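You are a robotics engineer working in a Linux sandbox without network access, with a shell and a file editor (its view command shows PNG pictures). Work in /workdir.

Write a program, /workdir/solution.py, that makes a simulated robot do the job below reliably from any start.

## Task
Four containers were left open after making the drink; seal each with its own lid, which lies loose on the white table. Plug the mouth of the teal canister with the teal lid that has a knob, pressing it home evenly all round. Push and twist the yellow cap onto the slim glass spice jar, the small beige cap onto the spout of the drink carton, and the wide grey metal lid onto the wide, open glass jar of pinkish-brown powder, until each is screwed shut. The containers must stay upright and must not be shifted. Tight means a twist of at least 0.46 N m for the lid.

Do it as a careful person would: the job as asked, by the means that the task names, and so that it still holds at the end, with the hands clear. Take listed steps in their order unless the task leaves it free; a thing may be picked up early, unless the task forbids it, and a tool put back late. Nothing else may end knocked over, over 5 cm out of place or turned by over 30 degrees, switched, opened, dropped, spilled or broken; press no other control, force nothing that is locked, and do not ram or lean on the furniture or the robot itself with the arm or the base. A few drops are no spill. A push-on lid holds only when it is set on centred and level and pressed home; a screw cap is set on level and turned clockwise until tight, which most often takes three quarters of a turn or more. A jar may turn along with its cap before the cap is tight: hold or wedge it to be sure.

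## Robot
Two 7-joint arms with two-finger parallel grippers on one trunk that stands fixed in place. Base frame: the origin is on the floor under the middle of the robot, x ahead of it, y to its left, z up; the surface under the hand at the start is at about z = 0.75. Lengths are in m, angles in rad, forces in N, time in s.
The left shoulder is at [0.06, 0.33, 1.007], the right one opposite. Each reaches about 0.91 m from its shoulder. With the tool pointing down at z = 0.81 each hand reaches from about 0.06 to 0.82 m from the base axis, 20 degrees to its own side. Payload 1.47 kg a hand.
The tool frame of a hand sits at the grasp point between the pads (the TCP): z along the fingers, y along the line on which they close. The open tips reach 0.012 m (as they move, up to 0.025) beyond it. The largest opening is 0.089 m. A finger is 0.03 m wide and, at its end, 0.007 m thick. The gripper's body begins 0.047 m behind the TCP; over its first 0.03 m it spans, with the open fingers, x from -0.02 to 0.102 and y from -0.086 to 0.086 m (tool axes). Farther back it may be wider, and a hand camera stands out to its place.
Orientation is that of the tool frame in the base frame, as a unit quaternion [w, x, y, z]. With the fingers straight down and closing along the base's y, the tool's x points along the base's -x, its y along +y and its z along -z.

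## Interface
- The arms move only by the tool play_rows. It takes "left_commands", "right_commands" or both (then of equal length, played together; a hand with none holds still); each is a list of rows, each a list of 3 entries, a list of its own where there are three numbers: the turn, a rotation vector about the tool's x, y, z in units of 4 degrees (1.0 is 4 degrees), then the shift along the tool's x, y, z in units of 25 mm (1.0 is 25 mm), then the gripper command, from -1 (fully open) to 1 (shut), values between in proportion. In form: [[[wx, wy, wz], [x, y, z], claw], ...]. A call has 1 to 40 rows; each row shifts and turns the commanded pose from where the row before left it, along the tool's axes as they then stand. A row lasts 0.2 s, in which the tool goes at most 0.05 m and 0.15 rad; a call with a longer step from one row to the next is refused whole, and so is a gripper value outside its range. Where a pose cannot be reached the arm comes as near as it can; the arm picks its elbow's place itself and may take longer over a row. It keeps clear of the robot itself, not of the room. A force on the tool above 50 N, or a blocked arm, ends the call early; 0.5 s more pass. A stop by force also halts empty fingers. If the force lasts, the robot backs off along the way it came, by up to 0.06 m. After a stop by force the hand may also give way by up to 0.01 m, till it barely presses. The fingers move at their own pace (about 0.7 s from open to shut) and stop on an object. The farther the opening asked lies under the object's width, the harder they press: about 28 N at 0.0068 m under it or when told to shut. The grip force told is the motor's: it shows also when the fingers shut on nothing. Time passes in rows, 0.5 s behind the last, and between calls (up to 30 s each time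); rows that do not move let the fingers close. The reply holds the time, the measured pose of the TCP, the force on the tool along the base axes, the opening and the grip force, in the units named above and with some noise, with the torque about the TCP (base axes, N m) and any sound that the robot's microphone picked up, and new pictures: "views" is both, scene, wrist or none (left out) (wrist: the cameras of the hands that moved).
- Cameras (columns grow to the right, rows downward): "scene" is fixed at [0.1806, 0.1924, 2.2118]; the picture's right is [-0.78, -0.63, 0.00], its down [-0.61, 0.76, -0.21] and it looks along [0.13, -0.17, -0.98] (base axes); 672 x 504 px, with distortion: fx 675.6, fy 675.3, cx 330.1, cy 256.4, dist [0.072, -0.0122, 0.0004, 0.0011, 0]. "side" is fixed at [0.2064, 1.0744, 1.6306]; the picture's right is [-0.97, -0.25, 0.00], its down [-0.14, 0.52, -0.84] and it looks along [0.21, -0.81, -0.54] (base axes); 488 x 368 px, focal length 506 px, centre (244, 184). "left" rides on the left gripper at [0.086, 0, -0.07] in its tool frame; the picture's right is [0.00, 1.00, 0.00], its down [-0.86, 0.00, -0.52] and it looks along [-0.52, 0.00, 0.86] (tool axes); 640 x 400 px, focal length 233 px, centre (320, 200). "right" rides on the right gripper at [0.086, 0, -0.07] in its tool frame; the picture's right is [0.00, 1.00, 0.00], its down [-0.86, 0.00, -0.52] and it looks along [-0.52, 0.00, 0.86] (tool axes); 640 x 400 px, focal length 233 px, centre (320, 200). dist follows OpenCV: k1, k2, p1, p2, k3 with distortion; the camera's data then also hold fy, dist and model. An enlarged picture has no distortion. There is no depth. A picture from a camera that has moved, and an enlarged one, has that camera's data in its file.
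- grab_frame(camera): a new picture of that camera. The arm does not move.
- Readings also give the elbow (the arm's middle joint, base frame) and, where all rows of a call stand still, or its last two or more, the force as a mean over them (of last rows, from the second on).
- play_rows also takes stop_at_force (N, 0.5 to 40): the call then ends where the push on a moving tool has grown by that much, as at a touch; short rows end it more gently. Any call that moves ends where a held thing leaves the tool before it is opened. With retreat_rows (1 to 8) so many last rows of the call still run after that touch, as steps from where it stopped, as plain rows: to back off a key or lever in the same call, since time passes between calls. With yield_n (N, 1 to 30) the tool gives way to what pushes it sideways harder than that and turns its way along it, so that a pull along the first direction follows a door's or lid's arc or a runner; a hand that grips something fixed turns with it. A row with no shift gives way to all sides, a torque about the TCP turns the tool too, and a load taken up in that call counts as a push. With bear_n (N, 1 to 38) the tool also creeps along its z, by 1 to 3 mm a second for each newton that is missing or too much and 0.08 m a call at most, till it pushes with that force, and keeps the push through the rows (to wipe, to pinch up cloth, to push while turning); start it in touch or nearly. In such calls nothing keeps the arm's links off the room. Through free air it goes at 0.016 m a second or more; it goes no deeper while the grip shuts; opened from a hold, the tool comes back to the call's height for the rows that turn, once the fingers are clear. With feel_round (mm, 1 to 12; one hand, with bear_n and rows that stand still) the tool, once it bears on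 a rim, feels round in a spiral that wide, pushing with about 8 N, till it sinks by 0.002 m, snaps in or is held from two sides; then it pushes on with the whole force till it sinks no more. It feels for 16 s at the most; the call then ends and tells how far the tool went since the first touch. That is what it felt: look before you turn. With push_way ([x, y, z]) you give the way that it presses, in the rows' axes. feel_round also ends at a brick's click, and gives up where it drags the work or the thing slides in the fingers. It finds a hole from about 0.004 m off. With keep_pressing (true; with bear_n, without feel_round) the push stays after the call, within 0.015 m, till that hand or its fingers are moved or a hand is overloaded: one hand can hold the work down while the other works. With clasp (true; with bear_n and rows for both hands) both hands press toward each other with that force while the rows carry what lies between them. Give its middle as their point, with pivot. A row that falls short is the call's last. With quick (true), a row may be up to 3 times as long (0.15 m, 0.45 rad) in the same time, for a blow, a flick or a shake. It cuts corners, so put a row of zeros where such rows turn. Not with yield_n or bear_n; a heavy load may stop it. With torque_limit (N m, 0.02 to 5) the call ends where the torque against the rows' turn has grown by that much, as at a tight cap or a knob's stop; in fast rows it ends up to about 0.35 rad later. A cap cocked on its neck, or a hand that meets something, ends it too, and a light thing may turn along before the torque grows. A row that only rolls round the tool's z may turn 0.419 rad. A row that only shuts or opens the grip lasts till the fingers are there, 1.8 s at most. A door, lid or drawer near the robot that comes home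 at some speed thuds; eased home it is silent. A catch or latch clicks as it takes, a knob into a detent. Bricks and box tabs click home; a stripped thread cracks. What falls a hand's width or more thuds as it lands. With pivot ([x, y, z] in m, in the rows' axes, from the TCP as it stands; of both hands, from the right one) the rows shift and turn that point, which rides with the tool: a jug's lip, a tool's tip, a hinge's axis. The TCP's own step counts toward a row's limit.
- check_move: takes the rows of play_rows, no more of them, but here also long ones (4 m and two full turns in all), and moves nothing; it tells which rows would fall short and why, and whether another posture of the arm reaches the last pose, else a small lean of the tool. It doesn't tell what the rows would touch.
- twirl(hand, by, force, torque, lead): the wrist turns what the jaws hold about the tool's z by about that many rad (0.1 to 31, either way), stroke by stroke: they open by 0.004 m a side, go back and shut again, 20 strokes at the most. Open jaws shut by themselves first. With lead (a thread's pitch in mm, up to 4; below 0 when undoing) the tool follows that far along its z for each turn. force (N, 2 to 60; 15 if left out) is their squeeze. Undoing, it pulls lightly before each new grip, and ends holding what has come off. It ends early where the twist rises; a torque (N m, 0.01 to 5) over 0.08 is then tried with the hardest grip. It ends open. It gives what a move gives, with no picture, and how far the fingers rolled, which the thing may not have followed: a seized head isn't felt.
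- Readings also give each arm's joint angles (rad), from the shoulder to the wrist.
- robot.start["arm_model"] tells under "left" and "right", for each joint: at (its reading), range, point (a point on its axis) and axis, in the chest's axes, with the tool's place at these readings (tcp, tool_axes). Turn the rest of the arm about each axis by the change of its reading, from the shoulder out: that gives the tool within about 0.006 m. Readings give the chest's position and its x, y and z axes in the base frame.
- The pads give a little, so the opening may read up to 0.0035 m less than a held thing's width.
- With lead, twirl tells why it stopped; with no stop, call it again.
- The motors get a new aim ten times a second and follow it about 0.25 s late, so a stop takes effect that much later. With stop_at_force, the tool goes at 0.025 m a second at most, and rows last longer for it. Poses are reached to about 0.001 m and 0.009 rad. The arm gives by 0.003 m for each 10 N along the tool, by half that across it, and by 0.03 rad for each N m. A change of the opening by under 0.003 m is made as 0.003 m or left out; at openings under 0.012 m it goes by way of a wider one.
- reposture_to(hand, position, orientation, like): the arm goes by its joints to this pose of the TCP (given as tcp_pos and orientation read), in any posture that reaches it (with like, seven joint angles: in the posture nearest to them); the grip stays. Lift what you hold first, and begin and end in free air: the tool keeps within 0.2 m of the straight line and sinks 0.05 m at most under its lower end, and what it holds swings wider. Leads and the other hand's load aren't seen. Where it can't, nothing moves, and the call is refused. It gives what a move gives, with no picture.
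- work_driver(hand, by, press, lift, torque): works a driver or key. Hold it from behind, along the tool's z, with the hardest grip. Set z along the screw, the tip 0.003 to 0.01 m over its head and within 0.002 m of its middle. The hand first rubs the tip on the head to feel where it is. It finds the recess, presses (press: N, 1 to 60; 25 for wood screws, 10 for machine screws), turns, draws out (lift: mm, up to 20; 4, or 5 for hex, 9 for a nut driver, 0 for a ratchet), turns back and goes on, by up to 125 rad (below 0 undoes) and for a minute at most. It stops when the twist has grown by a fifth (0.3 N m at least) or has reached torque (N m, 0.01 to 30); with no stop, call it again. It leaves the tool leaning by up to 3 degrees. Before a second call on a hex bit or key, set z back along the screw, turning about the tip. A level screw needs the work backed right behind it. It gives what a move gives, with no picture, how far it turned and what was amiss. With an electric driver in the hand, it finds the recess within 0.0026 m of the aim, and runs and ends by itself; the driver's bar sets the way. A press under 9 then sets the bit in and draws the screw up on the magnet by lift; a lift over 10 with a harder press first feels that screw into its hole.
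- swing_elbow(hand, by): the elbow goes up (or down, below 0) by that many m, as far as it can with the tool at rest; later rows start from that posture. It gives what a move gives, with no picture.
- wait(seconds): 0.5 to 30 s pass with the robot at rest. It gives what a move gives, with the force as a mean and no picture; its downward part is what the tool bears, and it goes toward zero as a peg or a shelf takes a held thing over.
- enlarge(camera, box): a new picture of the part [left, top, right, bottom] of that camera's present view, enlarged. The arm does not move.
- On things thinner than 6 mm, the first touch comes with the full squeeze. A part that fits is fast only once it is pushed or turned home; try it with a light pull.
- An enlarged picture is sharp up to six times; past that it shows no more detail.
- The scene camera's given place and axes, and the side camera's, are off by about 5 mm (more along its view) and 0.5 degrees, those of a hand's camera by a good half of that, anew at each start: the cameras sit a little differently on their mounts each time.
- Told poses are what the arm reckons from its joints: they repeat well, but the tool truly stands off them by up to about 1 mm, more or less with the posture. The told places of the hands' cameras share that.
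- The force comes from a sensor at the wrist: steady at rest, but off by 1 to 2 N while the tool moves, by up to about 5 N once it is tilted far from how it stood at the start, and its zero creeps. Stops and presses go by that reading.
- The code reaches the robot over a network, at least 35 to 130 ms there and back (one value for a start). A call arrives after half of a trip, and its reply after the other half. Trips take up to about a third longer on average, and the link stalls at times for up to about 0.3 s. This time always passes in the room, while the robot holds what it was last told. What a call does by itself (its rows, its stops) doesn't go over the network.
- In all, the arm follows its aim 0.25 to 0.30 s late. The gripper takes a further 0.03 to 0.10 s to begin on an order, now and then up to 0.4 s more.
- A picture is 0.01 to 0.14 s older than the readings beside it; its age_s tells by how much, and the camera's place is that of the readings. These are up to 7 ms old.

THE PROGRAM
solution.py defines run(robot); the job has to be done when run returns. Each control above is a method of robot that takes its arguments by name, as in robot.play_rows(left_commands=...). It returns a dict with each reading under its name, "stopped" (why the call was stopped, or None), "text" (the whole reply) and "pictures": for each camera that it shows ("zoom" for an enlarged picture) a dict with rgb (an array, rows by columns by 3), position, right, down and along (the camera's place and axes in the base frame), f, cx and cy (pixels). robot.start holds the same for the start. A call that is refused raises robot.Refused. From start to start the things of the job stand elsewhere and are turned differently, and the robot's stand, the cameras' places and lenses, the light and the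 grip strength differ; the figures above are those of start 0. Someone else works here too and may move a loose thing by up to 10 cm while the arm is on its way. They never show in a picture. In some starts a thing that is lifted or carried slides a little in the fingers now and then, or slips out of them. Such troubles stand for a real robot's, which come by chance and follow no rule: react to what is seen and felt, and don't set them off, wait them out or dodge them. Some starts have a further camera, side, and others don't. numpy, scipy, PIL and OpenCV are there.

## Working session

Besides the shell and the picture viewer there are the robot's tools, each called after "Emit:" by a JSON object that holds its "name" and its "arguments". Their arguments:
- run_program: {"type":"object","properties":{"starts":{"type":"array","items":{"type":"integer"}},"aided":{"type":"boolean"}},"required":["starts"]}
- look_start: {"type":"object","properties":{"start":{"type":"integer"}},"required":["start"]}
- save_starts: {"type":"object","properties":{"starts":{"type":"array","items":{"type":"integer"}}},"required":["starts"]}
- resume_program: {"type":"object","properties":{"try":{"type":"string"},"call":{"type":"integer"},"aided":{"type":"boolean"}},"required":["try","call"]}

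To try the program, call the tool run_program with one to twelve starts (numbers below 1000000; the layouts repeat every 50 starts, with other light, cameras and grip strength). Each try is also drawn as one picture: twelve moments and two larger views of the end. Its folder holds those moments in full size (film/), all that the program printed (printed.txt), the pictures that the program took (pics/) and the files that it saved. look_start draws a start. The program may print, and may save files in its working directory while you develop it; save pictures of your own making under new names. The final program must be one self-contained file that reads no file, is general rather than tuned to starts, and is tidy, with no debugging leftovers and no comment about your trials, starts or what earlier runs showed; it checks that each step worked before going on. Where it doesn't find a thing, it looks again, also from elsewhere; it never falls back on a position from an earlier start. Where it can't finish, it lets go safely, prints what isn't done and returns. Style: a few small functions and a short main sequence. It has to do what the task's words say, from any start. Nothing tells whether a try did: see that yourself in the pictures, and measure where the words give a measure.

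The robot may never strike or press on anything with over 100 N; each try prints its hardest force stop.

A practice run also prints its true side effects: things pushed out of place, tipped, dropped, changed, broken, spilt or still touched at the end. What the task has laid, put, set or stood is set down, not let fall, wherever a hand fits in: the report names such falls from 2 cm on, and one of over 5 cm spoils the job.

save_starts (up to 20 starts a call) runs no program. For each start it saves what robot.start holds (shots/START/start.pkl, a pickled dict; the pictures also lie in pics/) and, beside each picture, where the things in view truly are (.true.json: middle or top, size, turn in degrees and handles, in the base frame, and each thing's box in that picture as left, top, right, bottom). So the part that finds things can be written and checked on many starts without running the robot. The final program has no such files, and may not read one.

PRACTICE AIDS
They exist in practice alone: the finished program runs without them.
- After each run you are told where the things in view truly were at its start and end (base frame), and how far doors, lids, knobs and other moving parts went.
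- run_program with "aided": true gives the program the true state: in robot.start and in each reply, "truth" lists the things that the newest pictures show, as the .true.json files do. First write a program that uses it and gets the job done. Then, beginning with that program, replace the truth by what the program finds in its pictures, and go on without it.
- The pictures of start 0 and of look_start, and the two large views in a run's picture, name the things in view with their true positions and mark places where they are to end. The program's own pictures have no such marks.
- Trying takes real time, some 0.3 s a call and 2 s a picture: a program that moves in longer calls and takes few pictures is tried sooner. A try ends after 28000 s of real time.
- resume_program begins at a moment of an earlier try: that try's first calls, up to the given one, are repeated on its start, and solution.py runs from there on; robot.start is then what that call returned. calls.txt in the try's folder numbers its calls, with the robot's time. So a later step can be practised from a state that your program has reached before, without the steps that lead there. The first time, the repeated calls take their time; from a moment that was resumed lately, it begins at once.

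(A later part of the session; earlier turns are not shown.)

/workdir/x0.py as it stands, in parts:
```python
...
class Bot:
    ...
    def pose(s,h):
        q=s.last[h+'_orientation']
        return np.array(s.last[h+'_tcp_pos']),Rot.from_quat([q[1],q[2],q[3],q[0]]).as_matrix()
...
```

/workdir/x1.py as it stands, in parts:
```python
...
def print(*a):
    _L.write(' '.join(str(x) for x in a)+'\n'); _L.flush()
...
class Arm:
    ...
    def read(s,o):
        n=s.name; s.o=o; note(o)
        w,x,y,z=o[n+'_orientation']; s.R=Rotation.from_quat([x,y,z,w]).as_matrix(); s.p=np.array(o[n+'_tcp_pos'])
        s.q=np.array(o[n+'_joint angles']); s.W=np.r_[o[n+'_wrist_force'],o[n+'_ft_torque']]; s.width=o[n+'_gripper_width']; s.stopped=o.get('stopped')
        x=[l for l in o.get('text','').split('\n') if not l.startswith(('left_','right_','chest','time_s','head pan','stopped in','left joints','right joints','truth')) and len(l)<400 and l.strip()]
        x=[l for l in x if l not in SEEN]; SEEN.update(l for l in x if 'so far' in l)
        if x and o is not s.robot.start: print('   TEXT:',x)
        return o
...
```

View /workdir/v/m1.png

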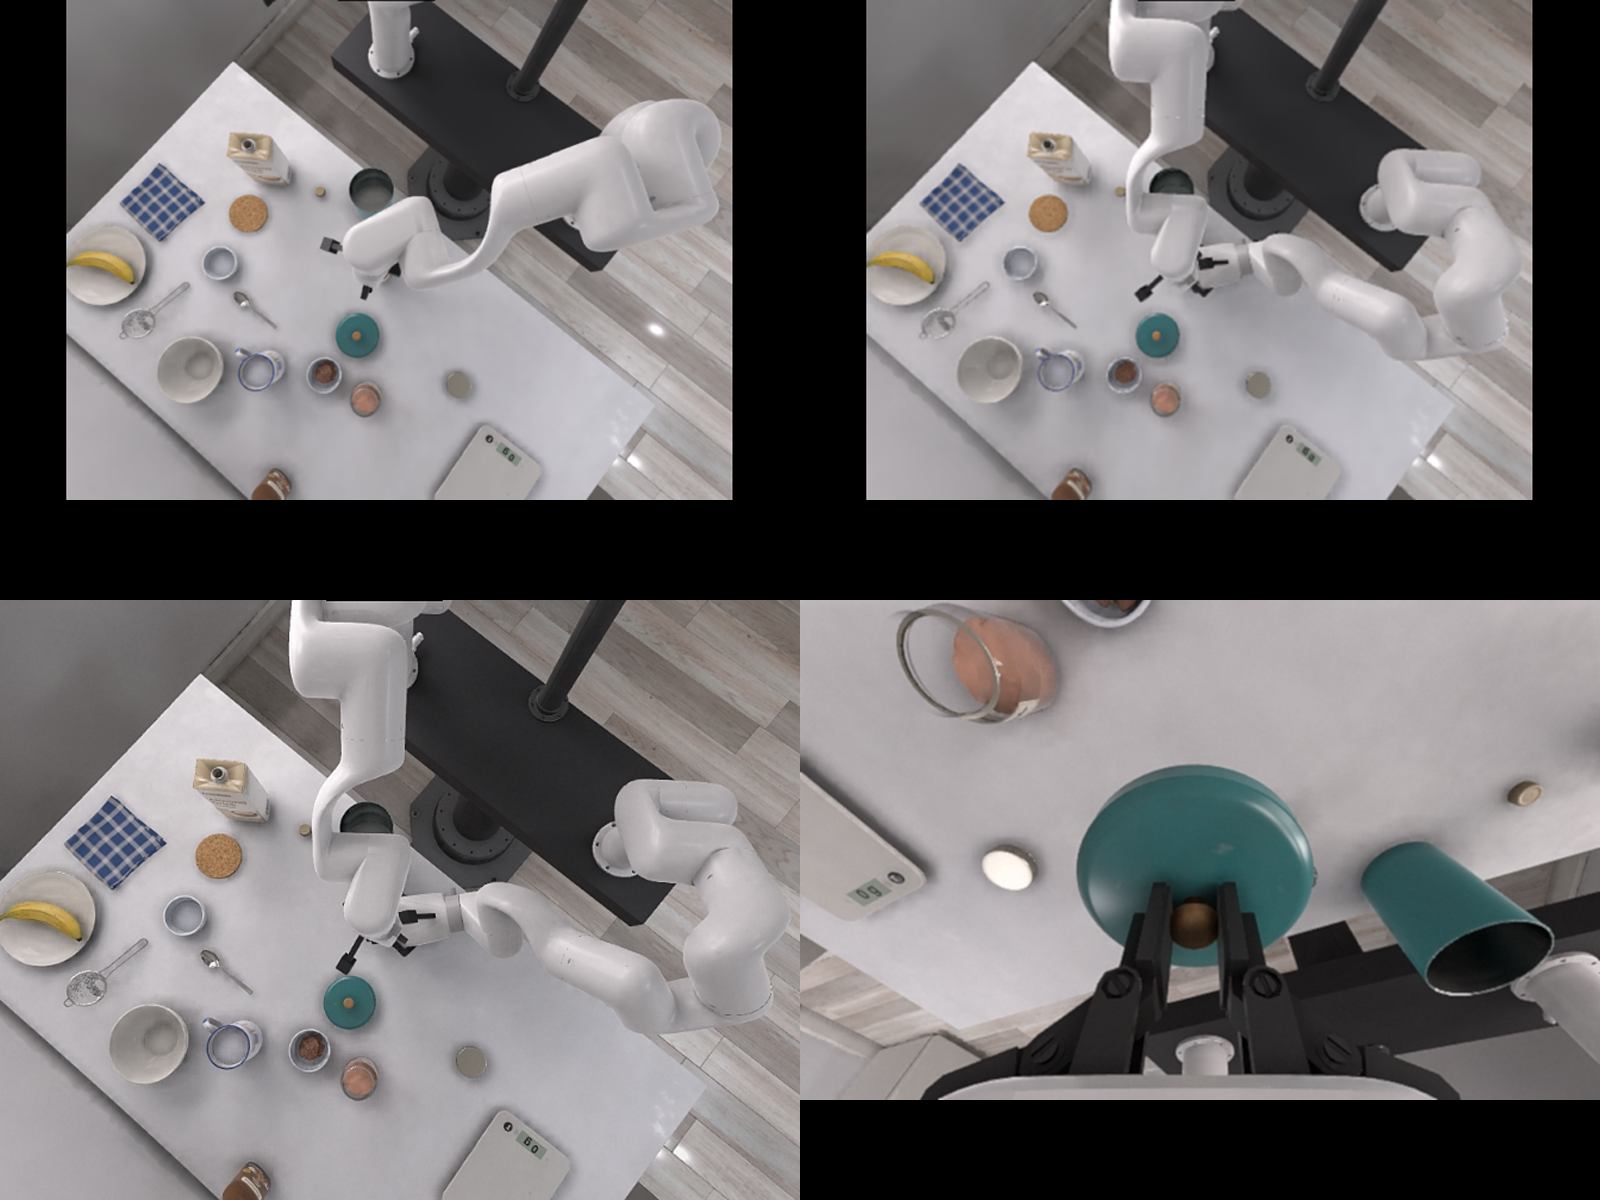

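```bash
cd /workdir
mkdir -p src && cat > src/a_base.py <<'E'
"""Seals the canister, the spice jar, the carton and the wide jar, each with its own lid."""
from dataclasses import dataclass

import cv2
import numpy as np
from scipy.optimize import least_squares
from scipy.spatial.transform import Rotation

TABLE = 0.75
UP = np.array([0.0, 0.0, 1.0])
OPEN = 0.089        # widest opening of the jaws
TRAVEL = 1.11       # height of the TCP on the way between places
TIGHT = 0.46        # twist that a screwed lid needs, N m


class Trouble(Exception):
    """A step did not work out; the hands are free to try it again."""


def rot(vector):
    return Rotation.from_rotvec(vector).as_matrix()


def rotvec(matrix):
    return Rotation.from_matrix(matrix).as_rotvec()


def tool(yaw, lean):
    """Tool axes: fingers down, then leaning toward the heading yaw, camera on top."""
    return rot(UP * yaw) @ rot([0, -lean, 0]) @ np.diag([1.0, -1.0, -1.0])


def reach(width):
    """How far the finger tips stand beyond the TCP at an opening."""
    return np.interp(width, [0, .015, .027, .045, .061, .075, OPEN], [.0242, .0253, .025, .0235, .021, .017, .012])


def tips_at(point, yaw, lean, width):
    """The pose with the pads beside a point and their lowest edge level with it."""
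    axes = tool(yaw, lean)
    short = .015 * max(0, 1 - lean / .8) * np.array([np.cos(yaw), np.sin(yaw), 0])
    return point - short + axes @ [.015, 0, -reach(width)], axes


def turned(pose, centre, angle):
    """A pose turned clockwise about the upright line through centre."""
    turn = rot(-UP * angle)
    return centre + turn @ (pose[0] - centre), turn @ pose[1]


def shifted(pose, by):
    return pose[0] + by, pose[1]


def between(start, end, step=.04, turn=.14):
    """Poses along the straight way from start (left out) to end."""
    shift, swing = end[0] - start[0], rotvec(end[1] @ start[1].T)
    count = int(max(np.linalg.norm(shift) / step, np.linalg.norm(swing) / turn)) + 1
    return [(start[0] + shift * i / count, rot(swing * i / count) @ start[1]) for i in range(1, count + 1)]


E
cat > src/b_model.py <<'E'
class Model:
    """Kinematics, give and bulk of one arm; works on many postures at once."""
    STIFFNESS = np.array([1255, 1255, 700, 700, 700, 940, 940.0])
    # Balls that fill the hand (x, y, z, radius in tool axes) and how far each moves out with the opening.
    HAND = np.array([[0, .012, -.012, .014, .5], [0, .018, -.035, .016, .5], [0, .028, -.06, .024, .38],
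                     [0, .03, -.085, .028, 0], [0, .025, -.115, .036, 0], [.082, 0, -.066, .027, 0],
                     [.055, 0, -.115, .022, 0], [0, 0, -.155, .044, 0], [0, 0, -.2, .046, 0], [0, 0, -.247, .05, 0]])
    HAND = np.vstack([HAND[:5] * [1, -1, 1, 1, -1], HAND])

    def __init__(self, start, name):
        model = start["arm_model"][name]
        chest, axes = np.array(start["chest position"]), np.array(start["chest axes"])
        self.at, (self.low, self.high) = np.array(model["at"]), np.array(model["range"]).T
        self.points, self.axes = np.array(model["point"]) @ axes + chest, np.array(model["axis"]) @ axes
        self.axes /= np.linalg.norm(self.axes, axis=1, keepdims=True)
        self.tcp, self.tool = model["tcp"] @ axes + chest, rot(rotvec((model["tool_axes"] @ axes).T))
        self.shoulder, self.side = self.points[0], np.sign(self.points[0, 1])

    def chain(self, joints):
        """TCP, tool axes, Jacobian, joint places and joint axes for rows of joint angles."""
        turn, shift = np.tile(np.eye(3), (len(joints), 1, 1)), np.zeros((len(joints), 3))
        points, axes = [], []
        for point, axis, angle in zip(self.points, self.axes, (joints - self.at).T):
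            points.append(turn @ point + shift)
            axes.append(turn @ axis)
            turn = turn @ rot(angle[:, None] * axis)
            shift = points[-1] - turn @ point
        tcp, points, axes = turn @ self.tcp + shift, np.stack(points, 1), np.stack(axes, 1)
        jacobian = np.concatenate([np.cross(axes, tcp[:, None] - points), axes], 2).transpose(0, 2, 1)
        return tcp, turn @ self.tool, jacobian, points, axes

    def solve(self, places, turns, joints, rounds):
        """Joint angles near the given ones that reach the poses, and which of them do."""
        weight = np.array([1, 1, 1, .3, .3, .3])
        for _ in range(rounds):
            tcp, axes, jacobian = self.chain(joints)[:3]
            miss = weight * np.hstack([places - tcp, rotvec(turns @ axes.transpose(0, 2, 1))])
            jacobian = weight[:, None] * jacobian
            back = jacobian.transpose(0, 2, 1)
            step = (back @ np.linalg.solve(jacobian @ back + 1e-4 * np.eye(6), miss[..., None]))[..., 0]
            joints = np.clip(joints + step / np.maximum(1, np.abs(step).max(1, keepdims=True) / .5), self.low, self.high)
        return joints, np.linalg.norm(miss, axis=1) < 5e-4

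    def seeds(self, place):
        """Postures to start the search from: elbow up, the wrist rolled five ways."""
        heading = -self.side * np.arctan2(*(place - self.shoulder)[1::-1])
        return np.array([[heading, .3, 0, 1.6, roll, 1, spin] for roll, spin in
                         ((0, 0), (1.5, 1.5), (-1.5, -1.5), (2.6, 2.6), (-2.6, -2.6))])

    def give(self, joints):
        """How far the tool yields to a force and a torque, as a 6 x 6 matrix."""
        _, (axes,), (jacobian,) = self.chain(joints[None])[:3]
        give = jacobian / self.STIFFNESS @ jacobian.T
        give[:3, :3] += axes @ np.diag([.00015, .00015, .0003]) @ axes.T
        give[3:, 3:] += .025 * np.eye(3)
        return give

    def bulk(self, joints, width):
        """Centres and radii of balls that fill the hand and the forearm."""
        tcp, axes, _, points, joint_axes = self.chain(joints)
        hand = tcp[:, None] + (self.HAND[:, :3] + np.outer(self.HAND[:, 4], [0, width, 0])) @ axes.transpose(0, 2, 1)
        elbow, wrist, across = points[:, 3], points[:, 4], .045 * joint_axes[:, 5]
        forearm = [elbow + (wrist - elbow) * part for part in (0, .25, .5)]
        forearm += [elbow + (wrist - elbow) * part + side * across for part in (.78, 1) for side in (-1, 1)]
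        return np.concatenate([hand, np.stack(forearm, 1)], 1), np.r_[self.HAND[:, 3], .08, .075, .06, [.048] * 4]


E
cat > src/c_things.py <<'E'
@dataclass(eq=False)
class Thing:
    """A lid or a container: an upright body of known size, at the place where it was last seen."""
    name: str
    radius: float
    height: float
    grip: float             # width between the pads when it is held
    grip_height: float      # height over its foot of the finger tips (lids) or the TCP (containers)
    length: float = 0       # of a box, half its long side; radius is then half its short one
    place: np.ndarray = None
    yaw: float = 0

    def at(self, height):
        return self.place + UP * height

    def distance(self, points):
        """From points to the thing's outside."""
        x, y, z = np.moveaxis((points - self.place) @ rot(UP * self.yaw), -1, 0)
        if self.length:
            beside = np.hypot(np.maximum(np.abs(x) - self.length, 0), np.maximum(np.abs(y) - self.radius, 0))
        else:
            beside = np.maximum(np.hypot(x, y) - self.radius, 0)
        return np.hypot(beside, np.maximum(z - self.height, 0))


@dataclass
class Job:
    lid: Thing
    container: Thing
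    seat: float             # height of the lid's foot over the table when it is home
    screwed: bool = True


def make_jobs():
    return [
        Job(Thing("teal lid", .056, .044, .021, .029), Thing("canister", .053, .135, 0, 0), .121, False),
        Job(Thing("yellow cap", .0195, .018, .039, .002), Thing("spice jar", .0215, .1, .043, .045), .086),
        Job(Thing("beige cap", .0135, .011, .027, .002), Thing("carton", .0305, .203, .061, .12, .045), .1955),
        Job(Thing("grey lid", .0305, .015, .061, .002), Thing("wide jar", .036, .103, .072, .045), .0915),
    ]


E
cat > src/d_plan.py <<'E'
@dataclass
class Route:
    """A way out from a working pose to travel height; the hand goes in along it backward."""
    arm: object
    yaw: float
    lean: float
    poses: list
    joints: np.ndarray = None
    score: float = 0
    stroke: float = 0


def way_out(arm, pose, rise):
    """Working pose, the pose over it, the pose that looks at it, and the entry at travel height."""
    over = shifted(pose, UP * rise)
    look = shifted(pose, pose[1] @ [-.03, 0, -.14])
    look[0][2] = max(look[0][2], over[0][2])
    inward = (arm.model.shoulder - look[0]) * [1, 1, 0]
    inward *= .6 * max(0, 1 - .42 / np.linalg.norm(inward))
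    return [pose, over, look, shifted(look, inward + UP * max(0, TRAVEL - look[0][2]))]


def clearance(centres, radii, things, target=None):
    """The least room round each set of balls; the fingers may touch the table and the target."""
    body = np.ones(len(radii), bool)
    body[[0, 1, 5, 6]] = False
    room = (centres[..., 2] - radii - TABLE)[:, body].min(1)
    for thing in things:
        gap = thing.distance(centres) - radii
        room = np.minimum(room, gap[:, body].min(1) + .01 if thing in target else gap.min(1))
    return room


def rate(model, joints, width, things, target):
    """How comfortable postures are: room to all things, and to joint limits and a stretched elbow; below 0 is unfit."""
    limits = np.minimum(joints - model.low, model.high - joints).min(1)
    return np.min([(clearance(*model.bulk(joints, width), things, target) - .008) / .025,
                   (limits - .05) / .25, (joints[:, 3] - .55) / .45, np.ones(len(joints))], 0)


def feasible(routes, width, things, target, strokes=()):
    """Those of one arm's routes that it can follow, each in its best posture and with its longest stroke, best first."""
    model = routes[0].arm.model
    joints = np.vstack([model.seeds(route.poses[0][0]) for route in routes])
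    index = np.arange(len(joints)) * len(routes) // len(joints)
    places, turns = (np.array([[pose[i] for pose in route.poses] for route in routes]) for i in (0, 1))
    joints, reached = model.solve(places[index, 0], turns[index, 0], joints, 30)
    score = np.where(reached, rate(model, joints, width, things, target), -1)
    index, joints, score = index[score > 0], joints[score > 0], score[score > 0]
    if not len(index):
        return []
    way = [joints]
    for leg in range(1, places.shape[1]):
        for part in (.25, .5, .75, 1):
            goal = places[index, leg - 1] * (1 - part) + places[index, leg] * part
            joints, reached = model.solve(goal, turns[index, 0], joints, 6)
            score = np.minimum(score, np.where(reached, rate(model, joints, width, things, target), -1))
            way.append(joints)
    stroke, joints, worst = np.zeros(len(index)), way[0], score
    for angle in strokes:
        turn, centre = rot(-UP * angle), target[0].place
        joints, reached = model.solve(centre + (places[index, 0] - centre) @ turn.T, turn @ turns[index, 0], joints, 6)
        worst = np.minimum(worst, np.where(reached, rate(model, joints, width, things, target), -1))
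        longer = worst > (0 if angle == strokes[0] else .7 * np.maximum(score, 0))
        score = worst if angle == strokes[0] else score
        stroke[longer] = angle
        way.insert(0, np.where(longer[:, None], joints, way[0]))
    way = np.stack(way, 1)
    found = [Route(routes[i].arm, routes[i].yaw, routes[i].lean, routes[i].poses, way[n],
                   score[n] + .4 * stroke[n] - .3 * routes[i].lean - .06 * abs(way[n, -1, 4]), stroke[n])
             for n, i in enumerate(index) if score[n] > 0]
    return sorted(found, key=lambda route: -route.score)


HEADINGS = np.radians(np.arange(0, 360, 10))
LEANS = (0, .35, .6, .8, .95)
STROKES = np.arange(.4, 1.45, .2)


def lid_routes(arm, lid, foot, leans, things, target, strokes=()):
    """Ways to a lid whose foot is at the given point, with the fingers beside it."""
    grip = foot + UP * lid.grip_height
    routes = [Route(arm, yaw, lean, way_out(arm, tips_at(grip, yaw, lean, lid.grip), .05))
              for lean in leans for yaw in HEADINGS]
    return feasible(routes, lid.grip + .018, things, target, strokes)


def plan_carry(arms, job, things):
    """Routes to the lid and to its container for one arm at one lean, so that the lid stays level."""
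    pairs = []
    for arm in arms:
        picks = lid_routes(arm, job.lid, job.lid.place, LEANS, things, [job.lid])
        puts = lid_routes(arm, job.lid, job.container.at(job.seat), LEANS, things, [job.container, job.lid],
                          STROKES if job.screwed else ())
        pairs += [(pick, put) for pick in picks[::-1] for put in puts if pick.lean == put.lean]
    if not pairs:
        raise Trouble(f"no arm has room to carry the {job.lid.name} to the {job.container.name}")
    return max(pairs, key=lambda pair: pair[0].score + pair[1].score)


def hold_routes(arm, container, things):
    """Ways for a hand that lies nearly level to take a container by its sides."""
    headings = container.yaw + np.array([0, np.pi]) if container.length else HEADINGS
    leans = (1.0, 1.2, 1.4, 1.55) if container.length else (1.25, 1.4)
    short = container.length - .015 if container.length else .009
    routes = [Route(arm, yaw, lean, way_out(arm, (container.at(container.grip_height) - short * tool(yaw, lean)[:, 2],
                                                  tool(yaw, lean)), .03)) for yaw in headings for lean in leans]
    return feasible(routes, min(OPEN, container.grip + .025), things, [container])


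def plan_teamwork(arms, job, things):
    """Routes for one hand to hold the container and for the other to twist its lid, or None."""
    best, best_score = None, -np.inf
    for holder, twister in (arms, arms[::-1]):
        holds = hold_routes(holder, job.container, things)
        twists = holds and lid_routes(twister, job.lid, job.lid.place, LEANS, things, [job.container, job.lid], STROKES[:2])
        if not twists:
            continue
        ways = np.array([twist.joints[[0, 1, 2, 6, 10, -1]] for twist in twists])
        centres, radii = twister.model.bulk(ways.reshape(-1, 7), job.lid.grip + .018)
        for hold in holds[:60]:
            (held,), sizes = holder.model.bulk(hold.joints[:1], job.container.grip)
            gaps = np.linalg.norm(centres[:, :, None] - held, axis=3) - radii[:, None] - sizes
            room = gaps.reshape(len(twists), -1).min(1)
            scores = hold.score + np.array([twist.score for twist in twists]) + np.minimum(room / .02, 1)
            scores[room < .006] = -np.inf
            if scores.max() > best_score:
                best, best_score = (hold, twists[scores.argmax()]), scores.max()
    return best


E
cat > layouts.py <<'E'
import json,glob,pickle,numpy as np
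def layout(s):
    seen={}
    for f in glob.glob(f'/workdir/shots/{s}/pics/*.true.json'):
        ts=json.load(open(f))['things']
        for t in ts:
            if 'size' in t and t['centre'][2]<.858: seen[t['name'][:6]+str(int(round(t['size'][0]*1000)))]=t
    L={}
    for n,k in (('canister','canist106'),('spice jar','spice 43'),('carton','almond90'),('wide jar','carob 72')):
        L[n]=seen[k]['centre'][:2]+[np.radians(seen[k]['yaw'])] if k in seen else None
    offs={'yellow cap':('lid39',(0,0)),'beige cap':('lid27',(-.07,-.5)),'grey lid':('lid61',(.08,.09)),'teal lid':('lid112',(.15,-.18))}
    off=None
    for n,(k,b) in offs.items():
        if k in seen: off=np.array(seen[k]['centre'][:2])-b
    if off is None: off={24:np.array([.5,.22]),26:np.array([.5,.22])}[s%50]; L['guess']=1
    for n,(k,b) in offs.items(): L[n]=list(off+b)+[0]
    return L
E
cat > p1.py <<'E'
import time,sys
exec(''.join(open(f'src/{n}.py').read() for n in ('a_base','b_model','c_things','d_plan')))
from layouts import *
class A:
    def __init__(s,st,n): s.name=n; s.model=Model(st,n)
for s in map(int,sys.argv[1:]):
    st=pickle.load(open(f'shots/{s}/start.pkl','rb')); L=layout(s); arms=[A(st,'left'),A(st,'right')]
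    jobs=make_jobs(); things=[t for j in jobs for t in (j.lid,j.container)]
    for t in things: t.place=np.r_[L[t.name][:2],TABLE]; t.yaw=L[t.name][2]
    out=f'{s:2d} '; t0=time.time()
    f=lambda r:f'{r.arm.name[0]}{r.lean:.2f}'
    for j in jobs:
        try: a,b=plan_carry(arms,j,things); out+=f'| {f(a)} {a.score:.1f} {b.score:.1f} s{b.stroke:.1f} '
        except Trouble: out+='| NOCARRY            '
        j.lid.place=j.container.at(j.seat)
        if j.screwed:
            tw=plan_teamwork(arms,j,things); out+=f'H{f(tw[0])} {tw[0].score:4.1f} {f(tw[1])} {tw[1].score:.1f} ' if tw else '-------------------- '
    print(out,f'{time.time()-t0:.0f}s',flush=True)
E
(python p1.py $(seq 0 17) > /tmp/o1 &  python p1.py $(seq 18 34) > /tmp/o2; wait); sleep 5; cat /tmp/o1 /tmp/o2
```

```text
 0 | r0.00 1.0 1.0 s0.0 | l0.00 1.0 1.6 s1.4 Hl1.40 -0.1 r0.00 1.2 | l0.00 1.0 1.6 s1.4 Hl1.20 -0.1 r0.35 1.1 | l0.35 0.9 1.3 s1.0 --------------------  8s
 1 | l0.00 1.0 1.0 s0.0 | l0.00 1.0 1.2 s0.6 Hr1.40 -0.3 l0.35 0.1 | r0.00 1.0 1.6 s1.4 Hl1.40  0.1 r0.00 1.2 | l0.35 0.9 1.5 s1.4 --------------------  5s
 2 | l0.00 1.0 1.0 s0.0 | l0.00 1.0 1.6 s1.4 Hr1.40 -0.1 l0.00 1.2 | r0.95 0.7 1.2 s1.4 Hl1.40  0.0 r0.00 1.2 | l0.35 0.9 1.5 s1.4 --------------------  6s
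 3 | l0.00 1.0 1.0 s0.0 | l0.00 1.0 1.6 s1.4 Hr1.40 -0.1 l0.00 1.2 | r0.00 1.0 1.6 s1.4 -------------------- | l0.60 0.8 1.3 s1.2 --------------------  7s
 4 | r0.00 1.0 1.0 s0.0 | r0.00 1.0 1.6 s1.4 Hl1.40 -0.1 r0.00 1.2 | r0.35 0.7 1.5 s1.4 Hr1.00 -0.1 l0.95 0.9 | l0.95 0.7 1.2 s1.2 --------------------  7s
 5 | r0.35 0.9 0.9 s0.0 | l0.35 0.9 1.5 s1.4 Hl1.40 -0.1 r0.35 1.1 | r0.60 0.8 1.4 s1.4 Hl1.40  0.0 r0.00 1.2 | l0.00 1.0 1.6 s1.4 Hr1.40 -0.2 l0.00 1.2  8s
 6 | l0.00 1.0 1.0 s0.0 | l0.00 1.0 1.6 s1.4 Hr1.40 -0.1 l0.00 1.2 | r0.80 0.7 1.3 s1.4 Hl1.40  0.0 r0.00 1.2 | l0.60 0.8 1.2 s1.2 --------------------  7s
 7 | l0.00 1.0 1.0 s0.0 | l0.00 1.0 1.6 s1.4 Hr1.40 -0.1 l0.00 1.2 | r0.35 0.9 1.5 s1.4 -------------------- | l0.00 1.0 1.5 s1.4 Hl1.40 -0.2 r0.95 0.1  6s
 8 | l0.00 1.0 1.0 s0.0 | l0.00 0.4 1.6 s1.4 Hr1.40 -0.1 l0.00 1.2 | r0.00 1.0 1.6 s1.4 Hr1.55  0.4 l0.60 1.1 | l0.80 0.7 1.3 s1.4 --------------------  6s
 9 | r0.60 0.8 0.8 s0.0 | l0.60 0.8 1.3 s1.4 -------------------- | r0.60 0.8 1.4 s1.4 -------------------- | l0.60 0.8 1.4 s1.4 Hr1.40 -0.3 l0.35 0.8  4s
10 | l0.00 1.0 1.0 s0.0 | l0.00 0.8 1.6 s1.4 Hr1.40 -0.1 l0.00 1.2 | r0.80 0.5 1.3 s1.4 Hl1.55  0.3 r0.00 1.2 | l0.00 0.8 1.6 s1.4 --------------------  7s
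11 | l0.00 1.0 1.0 s0.0 | l0.00 0.9 1.6 s1.4 Hr1.40 -0.1 l0.00 1.2 | r0.35 0.8 1.5 s1.4 -------------------- | l0.35 0.9 1.4 s1.4 --------------------  5s
12 | l0.00 1.0 1.0 s0.0 | l0.80 0.7 1.2 s1.4 Hr1.40 -0.4 l0.95 0.9 | r0.35 0.9 1.4 s1.4 -------------------- | l0.95 0.7 1.1 s1.0 --------------------  4s
13 | r0.35 0.9 0.9 s0.0 | r0.00 1.0 1.6 s1.4 Hr1.40 -0.1 l0.00 1.2 | r0.35 0.9 1.5 s1.4 -------------------- | l0.35 0.9 1.5 s1.4 --------------------  7s
14 | l0.00 1.0 1.0 s0.0 | l0.00 1.0 1.6 s1.4 Hr1.40 -0.1 l0.00 1.2 | r0.00 0.8 1.6 s1.4 -------------------- | l0.00 0.9 1.6 s1.4 --------------------  8s
15 | r0.35 0.9 0.9 s0.0 | l0.60 0.8 1.2 s1.2 -------------------- | r0.35 0.6 1.5 s1.4 Hr1.55  0.2 l0.80 1.0 | l0.35 0.9 1.5 s1.4 Hl1.25 -0.1 r0.95 0.8  4s
16 | l0.00 1.0 1.0 s0.0 | l0.00 1.0 1.6 s1.4 Hl1.40 -0.1 r0.95 0.3 | r0.95 0.5 1.2 s1.4 Hl1.55  0.4 r0.00 1.2 | l0.35 0.9 1.4 s1.2 --------------------  4s
17 | l0.35 0.9 0.9 s0.0 | l0.35 0.9 1.5 s1.4 Hl1.40 -0.1 r0.00 1.2 | r0.00 1.0 1.6 s1.4 -------------------- | l0.35 0.9 1.4 s1.4 --------------------  5s
18 | l0.00 0.8 1.0 s0.0 | l0.00 1.0 1.2 s0.6 Hr1.40 -0.1 l0.35 0.2 | r0.00 1.0 1.6 s1.4 Hl1.40 -0.0 r0.00 1.2 | l0.60 0.8 1.4 s1.4 --------------------  5s
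19 | r0.00 1.0 1.0 s0.0 | r0.00 0.5 1.6 s1.4 Hr1.25 -0.1 l0.80 1.0 | r0.00 1.0 1.6 s1.4 Hr1.55 -0.3 l0.95 0.9 | l0.60 0.8 1.3 s1.4 --------------------  7s
20 | l0.35 0.9 0.9 s0.0 | l0.00 1.0 1.6 s1.4 Hr1.40 -0.1 l0.00 1.2 | r0.95 0.7 1.2 s1.4 Hl1.55  0.4 r0.00 1.2 | l0.35 0.9 1.4 s1.4 --------------------  5s
21 | l0.00 1.0 1.0 s0.0 | l0.00 0.7 1.6 s1.4 Hr1.40 -0.1 l0.00 1.2 | r0.60 0.3 1.4 s1.4 Hr1.40  0.1 l0.35 1.1 | l0.00 1.0 1.6 s1.4 Hl1.25 -0.1 r0.95 0.9  7s
22 | l0.00 1.0 1.0 s0.0 | r0.00 1.0 1.6 s1.4 Hl1.40 -0.1 r0.00 1.2 | r0.00 1.0 1.6 s1.4 -------------------- | l0.80 0.7 1.3 s1.4 --------------------  8s
23 | l0.00 1.0 1.0 s0.0 | l0.00 1.0 1.6 s1.4 Hr1.40 -0.1 l0.00 1.2 | r0.00 0.9 1.6 s1.4 Hr1.55  0.4 l0.00 1.2 | l0.60 0.8 1.3 s1.4 --------------------  7s
24 | l0.00 1.0 1.0 s0.0 | l0.00 1.0 1.6 s1.4 Hl1.40 -0.1 r0.00 1.2 | NOCARRY            Hr1.55  0.4 l0.35 1.1 | l0.60 0.8 1.3 s1.2 --------------------  8s
25 | l0.00 1.0 1.0 s0.0 | l0.00 1.0 1.6 s1.4 Hl1.40 -0.1 r0.00 1.2 | r0.00 1.0 1.6 s1.4 Hr1.20 -0.2 l0.95 0.8 | l0.35 0.9 1.4 s1.4 --------------------  6s
26 | l0.00 1.0 1.0 s0.0 | l0.00 1.0 1.5 s1.4 -------------------- | NOCARRY            Hl1.55  0.4 r0.00 1.2 | l0.35 0.9 1.4 s1.4 --------------------  5s
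27 | r0.35 0.9 0.9 s0.0 | l0.00 1.0 1.6 s1.4 Hr1.40 -0.1 l0.00 1.2 | r0.00 1.0 1.6 s1.4 Hl1.55  0.4 r0.00 1.2 | l0.00 0.6 1.3 s1.4 --------------------  6s
28 | l0.00 1.0 1.0 s0.0 | l0.00 0.9 1.6 s1.4 Hr1.40 -0.1 l0.00 1.2 | r0.00 1.0 1.6 s1.4 -------------------- | l0.95 0.7 1.2 s1.4 --------------------  6s
29 | l0.00 1.0 1.0 s0.0 | l0.35 0.9 1.5 s1.4 -------------------- | l0.00 1.0 1.6 s1.4 Hl1.55  0.4 r0.00 1.2 | l0.95 0.7 0.8 s0.6 --------------------  4s
30 | l0.00 1.0 1.0 s0.0 | l0.00 1.0 1.6 s1.4 Hr1.40 -0.1 l0.00 1.2 | r0.35 -0.0 1.5 s1.4 Hr1.20 -0.1 l0.60 1.0 | l0.35 0.9 1.5 s1.4 --------------------  5s
31 | l0.00 1.0 1.0 s0.0 | l0.00 1.0 1.6 s1.4 Hr1.25 -0.1 l0.60 1.0 | r0.00 1.0 1.6 s1.4 Hl1.20 -0.2 r0.00 1.2 | l0.60 0.8 1.3 s1.4 --------------------  6s
32 | l0.00 1.0 1.0 s0.0 | l0.00 1.0 1.6 s1.4 Hr1.40 -0.1 l0.00 1.2 | r0.00 0.8 1.6 s1.4 -------------------- | l0.35 0.9 1.4 s1.4 --------------------  6s
33 | l0.35 0.9 0.9 s0.0 | l0.00 1.0 1.6 s1.4 Hr1.40 -0.1 l0.00 1.2 | r0.00 1.0 1.6 s1.4 Hr1.55  0.4 l0.95 0.9 | l0.95 0.7 1.0 s0.8 --------------------  5s
34 | l0.00 1.0 1.0 s0.0 | l0.00 1.0 1.6 s1.4 Hr1.40 -0.1 l0.00 1.2 | r0.00 1.0 1.6 s1.4 -------------------- | l0.00 1.0 1.6 s1.4 Hr1.40 -0.1 l0.00 1.2  6s
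```

```bash
cd /workdir && cat > p2.py <<'E'
import time,sys
exec(''.join(open(f'src/{n}.py').read() for n in ('a_base','b_model','c_things','d_plan')))
from layouts import *
class A:
    def __init__(s,st,n): s.name=n; s.model=Model(st,n)
for s in map(int,sys.argv[1:]):
    st=pickle.load(open(f'shots/{s}/start.pkl','rb')); L=layout(s); arms=[A(st,'left'),A(st,'right')]
    jobs=make_jobs(); things=[t for j in jobs for t in (j.lid,j.container)]
    for t in things: t.place=np.r_[L[t.name][:2],TABLE]; t.yaw=L[t.name][2]
    b=jobs[2].lid.place; gap=jobs[2].container.distance(b)
    for j in jobs[:3]: j.lid.place=j.container.at(j.seat)
    j=jobs[2]; c=j.container
    out=f'{s} carton {c.place[:2]} yaw {np.degrees(c.yaw):.0f} can {jobs[0].container.place[:2]} beige gap {gap:.3f}'
    for a in arms:
        out+=f' | {a.name} tw {len(lid_routes(a,j.lid,j.lid.place,LEANS,things,[c,j.lid],STROKES[:2]))} holds'
        for h in (.08,.12,.15,.17):
            c.grip_height=h; out+=f' {len(hold_routes(a,c,things))}'
    print(out)
E
python p2.py 3 7 9 11 12 13 14 17 22 28 32 34 24 26 2 10 16 30 21
```

```text
3 carton [ 0.597 -0.148] yaw 130 can [ 0.397 -0.083] beige gap 0.166 | left tw 109 holds 0 2 5 5 | right tw 289 holds 0 2 4 6
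7 carton [ 0.37  -0.197] yaw -152 can [0.429 0.097] beige gap 0.073 | left tw 224 holds 0 2 2 2 | right tw 375 holds 0 0 0 0
9 carton [ 0.801 -0.284] yaw -33 can [ 0.478 -0.133] beige gap 0.183 | left tw 0 holds 0 0 0 0 | right tw 103 holds 0 4 4 6
11 carton [ 0.383 -0.194] yaw 52 can [ 0.449 -0.004] beige gap 0.082 | left tw 222 holds 0 0 2 4 | right tw 380 holds 0 0 0 0
12 carton [ 0.739 -0.122] yaw -12 can [ 0.435 -0.016] beige gap 0.229 | left tw 40 holds 0 1 3 3 | right tw 125 holds 0 3 5 5
13 carton [ 0.726 -0.273] yaw -25 can [ 0.492 -0.129] beige gap 0.210 | left tw 0 holds 0 0 2 3 | right tw 148 holds 0 3 5 5
14 carton [ 0.597 -0.121] yaw 5 can [ 0.369 -0.117] beige gap 0.148 | left tw 131 holds 0 2 4 4 | right tw 290 holds 0 3 6 6
17 carton [ 0.44  -0.181] yaw -19 can [ 0.354 -0.051] beige gap 0.112 | left tw 187 holds 0 0 2 4 | right tw 371 holds 0 0 2 5
22 carton [ 0.423 -0.417] yaw 174 can [ 0.31  -0.125] beige gap 0.103 | left tw 34 holds 0 0 0 0 | right tw 386 holds 0 0 0 0
28 carton [ 0.609 -0.113] yaw 128 can [ 0.407 -0.044] beige gap 0.163 | left tw 127 holds 0 3 6 6 | right tw 275 holds 0 2 4 6
32 carton [ 0.514 -0.357] yaw -56 can [ 0.405 -0.099] beige gap 0.083 | left tw 37 holds 0 0 3 1 | right tw 360 holds 0 2 4 4
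34 carton [ 0.583 -0.228] yaw -40 can [ 0.325 -0.114] beige gap 0.103 | left tw 78 holds 0 0 1 0 | right tw 307 holds 0 2 5 5
24 carton [ 0.403 -0.245] yaw -69 can [0.476 0.016] beige gap 0.000 | left tw 145 holds 0 8 10 10 | right tw 382 holds 8 16 16 16
26 carton [ 0.389 -0.264] yaw 6 can [0.463 0.017] beige gap 0.000 | left tw 139 holds 4 8 8 8 | right tw 373 holds 0 0 0 0
2 carton [ 0.335 -0.072] yaw 89 can [ 0.361 -0.186] beige gap 0.173 | left tw 344 holds 4 8 9 8 | right tw 382 holds 0 0 0 4
10 carton [ 0.352 -0.326] yaw -177 can [ 0.378 -0.023] beige gap 0.055 | left tw 118 holds 4 8 8 8 | right tw 373 holds 0 0 0 0
16 carton [ 0.372 -0.162] yaw 9 can [ 0.381 -0.007] beige gap 0.039 | left tw 283 holds 4 8 8 8 | right tw 386 holds 0 0 0 0
30 carton [ 0.455 -0.365] yaw -70 can [ 0.389 -0.119] beige gap 0.101 | left tw 51 holds 0 0 3 3 | right tw 377 holds 0 6 8 8
21 carton [ 0.345 -0.313] yaw -58 can [ 0.383 -0.172] beige gap 0.063 | left tw 127 holds 0 0 0 2 | right tw 373 holds 4 8 8 12
```

```bash
cd /workdir && python - <<'E'
s=open('src/d_plan.py').read()
i=s.index('def hold_routes'); j=s.index('def plan_teamwork')
s=s[:i]+'''def hold_routes(arm, container, things):
    """Ways for a hand that lies nearly level to take a container by its sides; a box is taken by its near end."""
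    if container.length:
        options = product(container.yaw + np.array([0, np.pi]), (.9, 1.1, 1.3, 1.5), (0, np.pi), (0, .04))
    else:
        options = product(HEADINGS, (1.25, 1.4), (0,), (0,))
    routes = []
    for yaw, lean, spin, higher in options:
        axes = tool(yaw, lean) @ rot(UP * spin)
        place = container.at(container.grip_height + higher) - max(.009, container.length - .012) * axes[:, 2] * [1, 1, 0]
        routes.append(Route(arm, yaw, lean, way_out(arm, (place, axes), .03, tool(yaw, lean))))
    return feasible(routes, min(OPEN, container.grip + .025), things, [container])


'''+s[j:]
s=s.replace("def way_out(arm, pose, rise):","def way_out(arm, pose, rise, upright=None):").replace("look = shifted(pose, pose[1] @ [-.03, 0, -.14])","look = shifted(pose, (pose[1] if upright is None else upright) @ [-.03, 0, -.14])")
open('src/d_plan.py','w').write(s)
s=open('src/a_base.py').read().replace("from dataclasses import dataclass\n","from dataclasses import dataclass\nfrom itertools import product\n"); open('src/a_base.py','w').write(s)
E
(python p1.py $(seq 0 17) > /tmp/o1 &  python p1.py $(seq 18 34) > /tmp/o2; wait); sleep 5; cat /tmp/o1 /tmp/o2 | cut -d'|' -f1,4
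```

```text
 0 | l0.00 1.0 1.6 s1.4 Hl1.10  0.5 r0.00 1.2 
 1 | r0.00 1.0 1.6 s1.4 Hl1.10  0.6 r0.00 1.2 
 2 | r0.95 0.7 1.2 s1.4 Hl1.10  0.6 r0.00 1.2 
 3 | r0.00 1.0 1.6 s1.4 Hl0.90  0.5 r0.00 1.2 
 4 | r0.35 0.7 1.5 s1.4 Hl1.10  0.6 r0.00 1.2 
 5 | r0.60 0.8 1.4 s1.4 Hl1.10  0.6 r0.00 1.2 
 6 | r0.80 0.7 1.3 s1.4 Hl1.10  0.6 r0.00 1.2 
 7 | r0.35 0.9 1.5 s1.4 Hl0.90  0.4 r0.00 1.2 
 8 | r0.00 1.0 1.6 s1.4 Hr1.10  0.6 l0.60 1.1 
 9 | r0.60 0.8 1.4 s1.4 -------------------- 
10 | r0.80 0.5 1.3 s1.4 Hl1.10  0.6 r0.00 1.2 
11 | r0.35 0.8 1.5 s1.4 Hr0.90  0.3 l0.00 1.2 
12 | r0.35 0.9 1.4 s1.4 Hl0.90 -0.1 r0.35 1.1 
13 | r0.35 0.9 1.5 s1.4 -------------------- 
14 | r0.00 0.8 1.6 s1.4 Hl1.10  0.1 r0.00 1.2 
15 | r0.35 0.6 1.5 s1.4 Hr1.10  0.6 l0.80 1.0 
16 | r0.95 0.5 1.2 s1.4 Hl1.10  0.6 r0.00 1.2 
17 | r0.00 1.0 1.6 s1.4 Hl0.90 -0.3 r0.00 1.2 
18 | r0.00 1.0 1.6 s1.4 Hl1.10  0.6 r0.00 1.2 
19 | r0.00 1.0 1.6 s1.4 Hr1.10  0.6 l0.95 0.9 
20 | r0.95 0.7 1.2 s1.4 Hl1.10  0.6 r0.00 1.2 
21 | r0.60 0.3 1.4 s1.4 Hr1.10  0.6 l0.35 1.1 
22 | r0.00 1.0 1.6 s1.4 Hr0.90 -0.3 l0.80 1.0 
23 | r0.00 0.9 1.6 s1.4 Hr1.10  0.6 l0.00 1.2 
24 | NOCARRY            Hl1.10  0.6 r0.00 1.2 
25 | r0.00 1.0 1.6 s1.4 Hr0.90  0.4 l0.35 1.1 
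26 | NOCARRY            Hl1.10  0.6 r0.00 1.2 
27 | r0.00 1.0 1.6 s1.4 Hl1.10  0.6 r0.00 1.2 
28 | r0.00 1.0 1.6 s1.4 Hl0.90  0.5 r0.00 1.2 
29 | l0.00 1.0 1.6 s1.4 Hl1.10  0.6 r0.00 1.2 
30 | r0.35 -0.0 1.5 s1.4 Hr0.90  0.5 l0.60 1.0 
31 | r0.00 1.0 1.6 s1.4 Hl1.10  0.6 r0.00 1.2 
32 | r0.00 0.8 1.6 s1.4 Hl0.90  0.5 r0.95 0.9 
33 | r0.00 1.0 1.6 s1.4 Hr1.10  0.6 l0.95 0.9 
34 | r0.00 1.0 1.6 s1.4 Hl0.90  0.0 r0.00 1.2 
```

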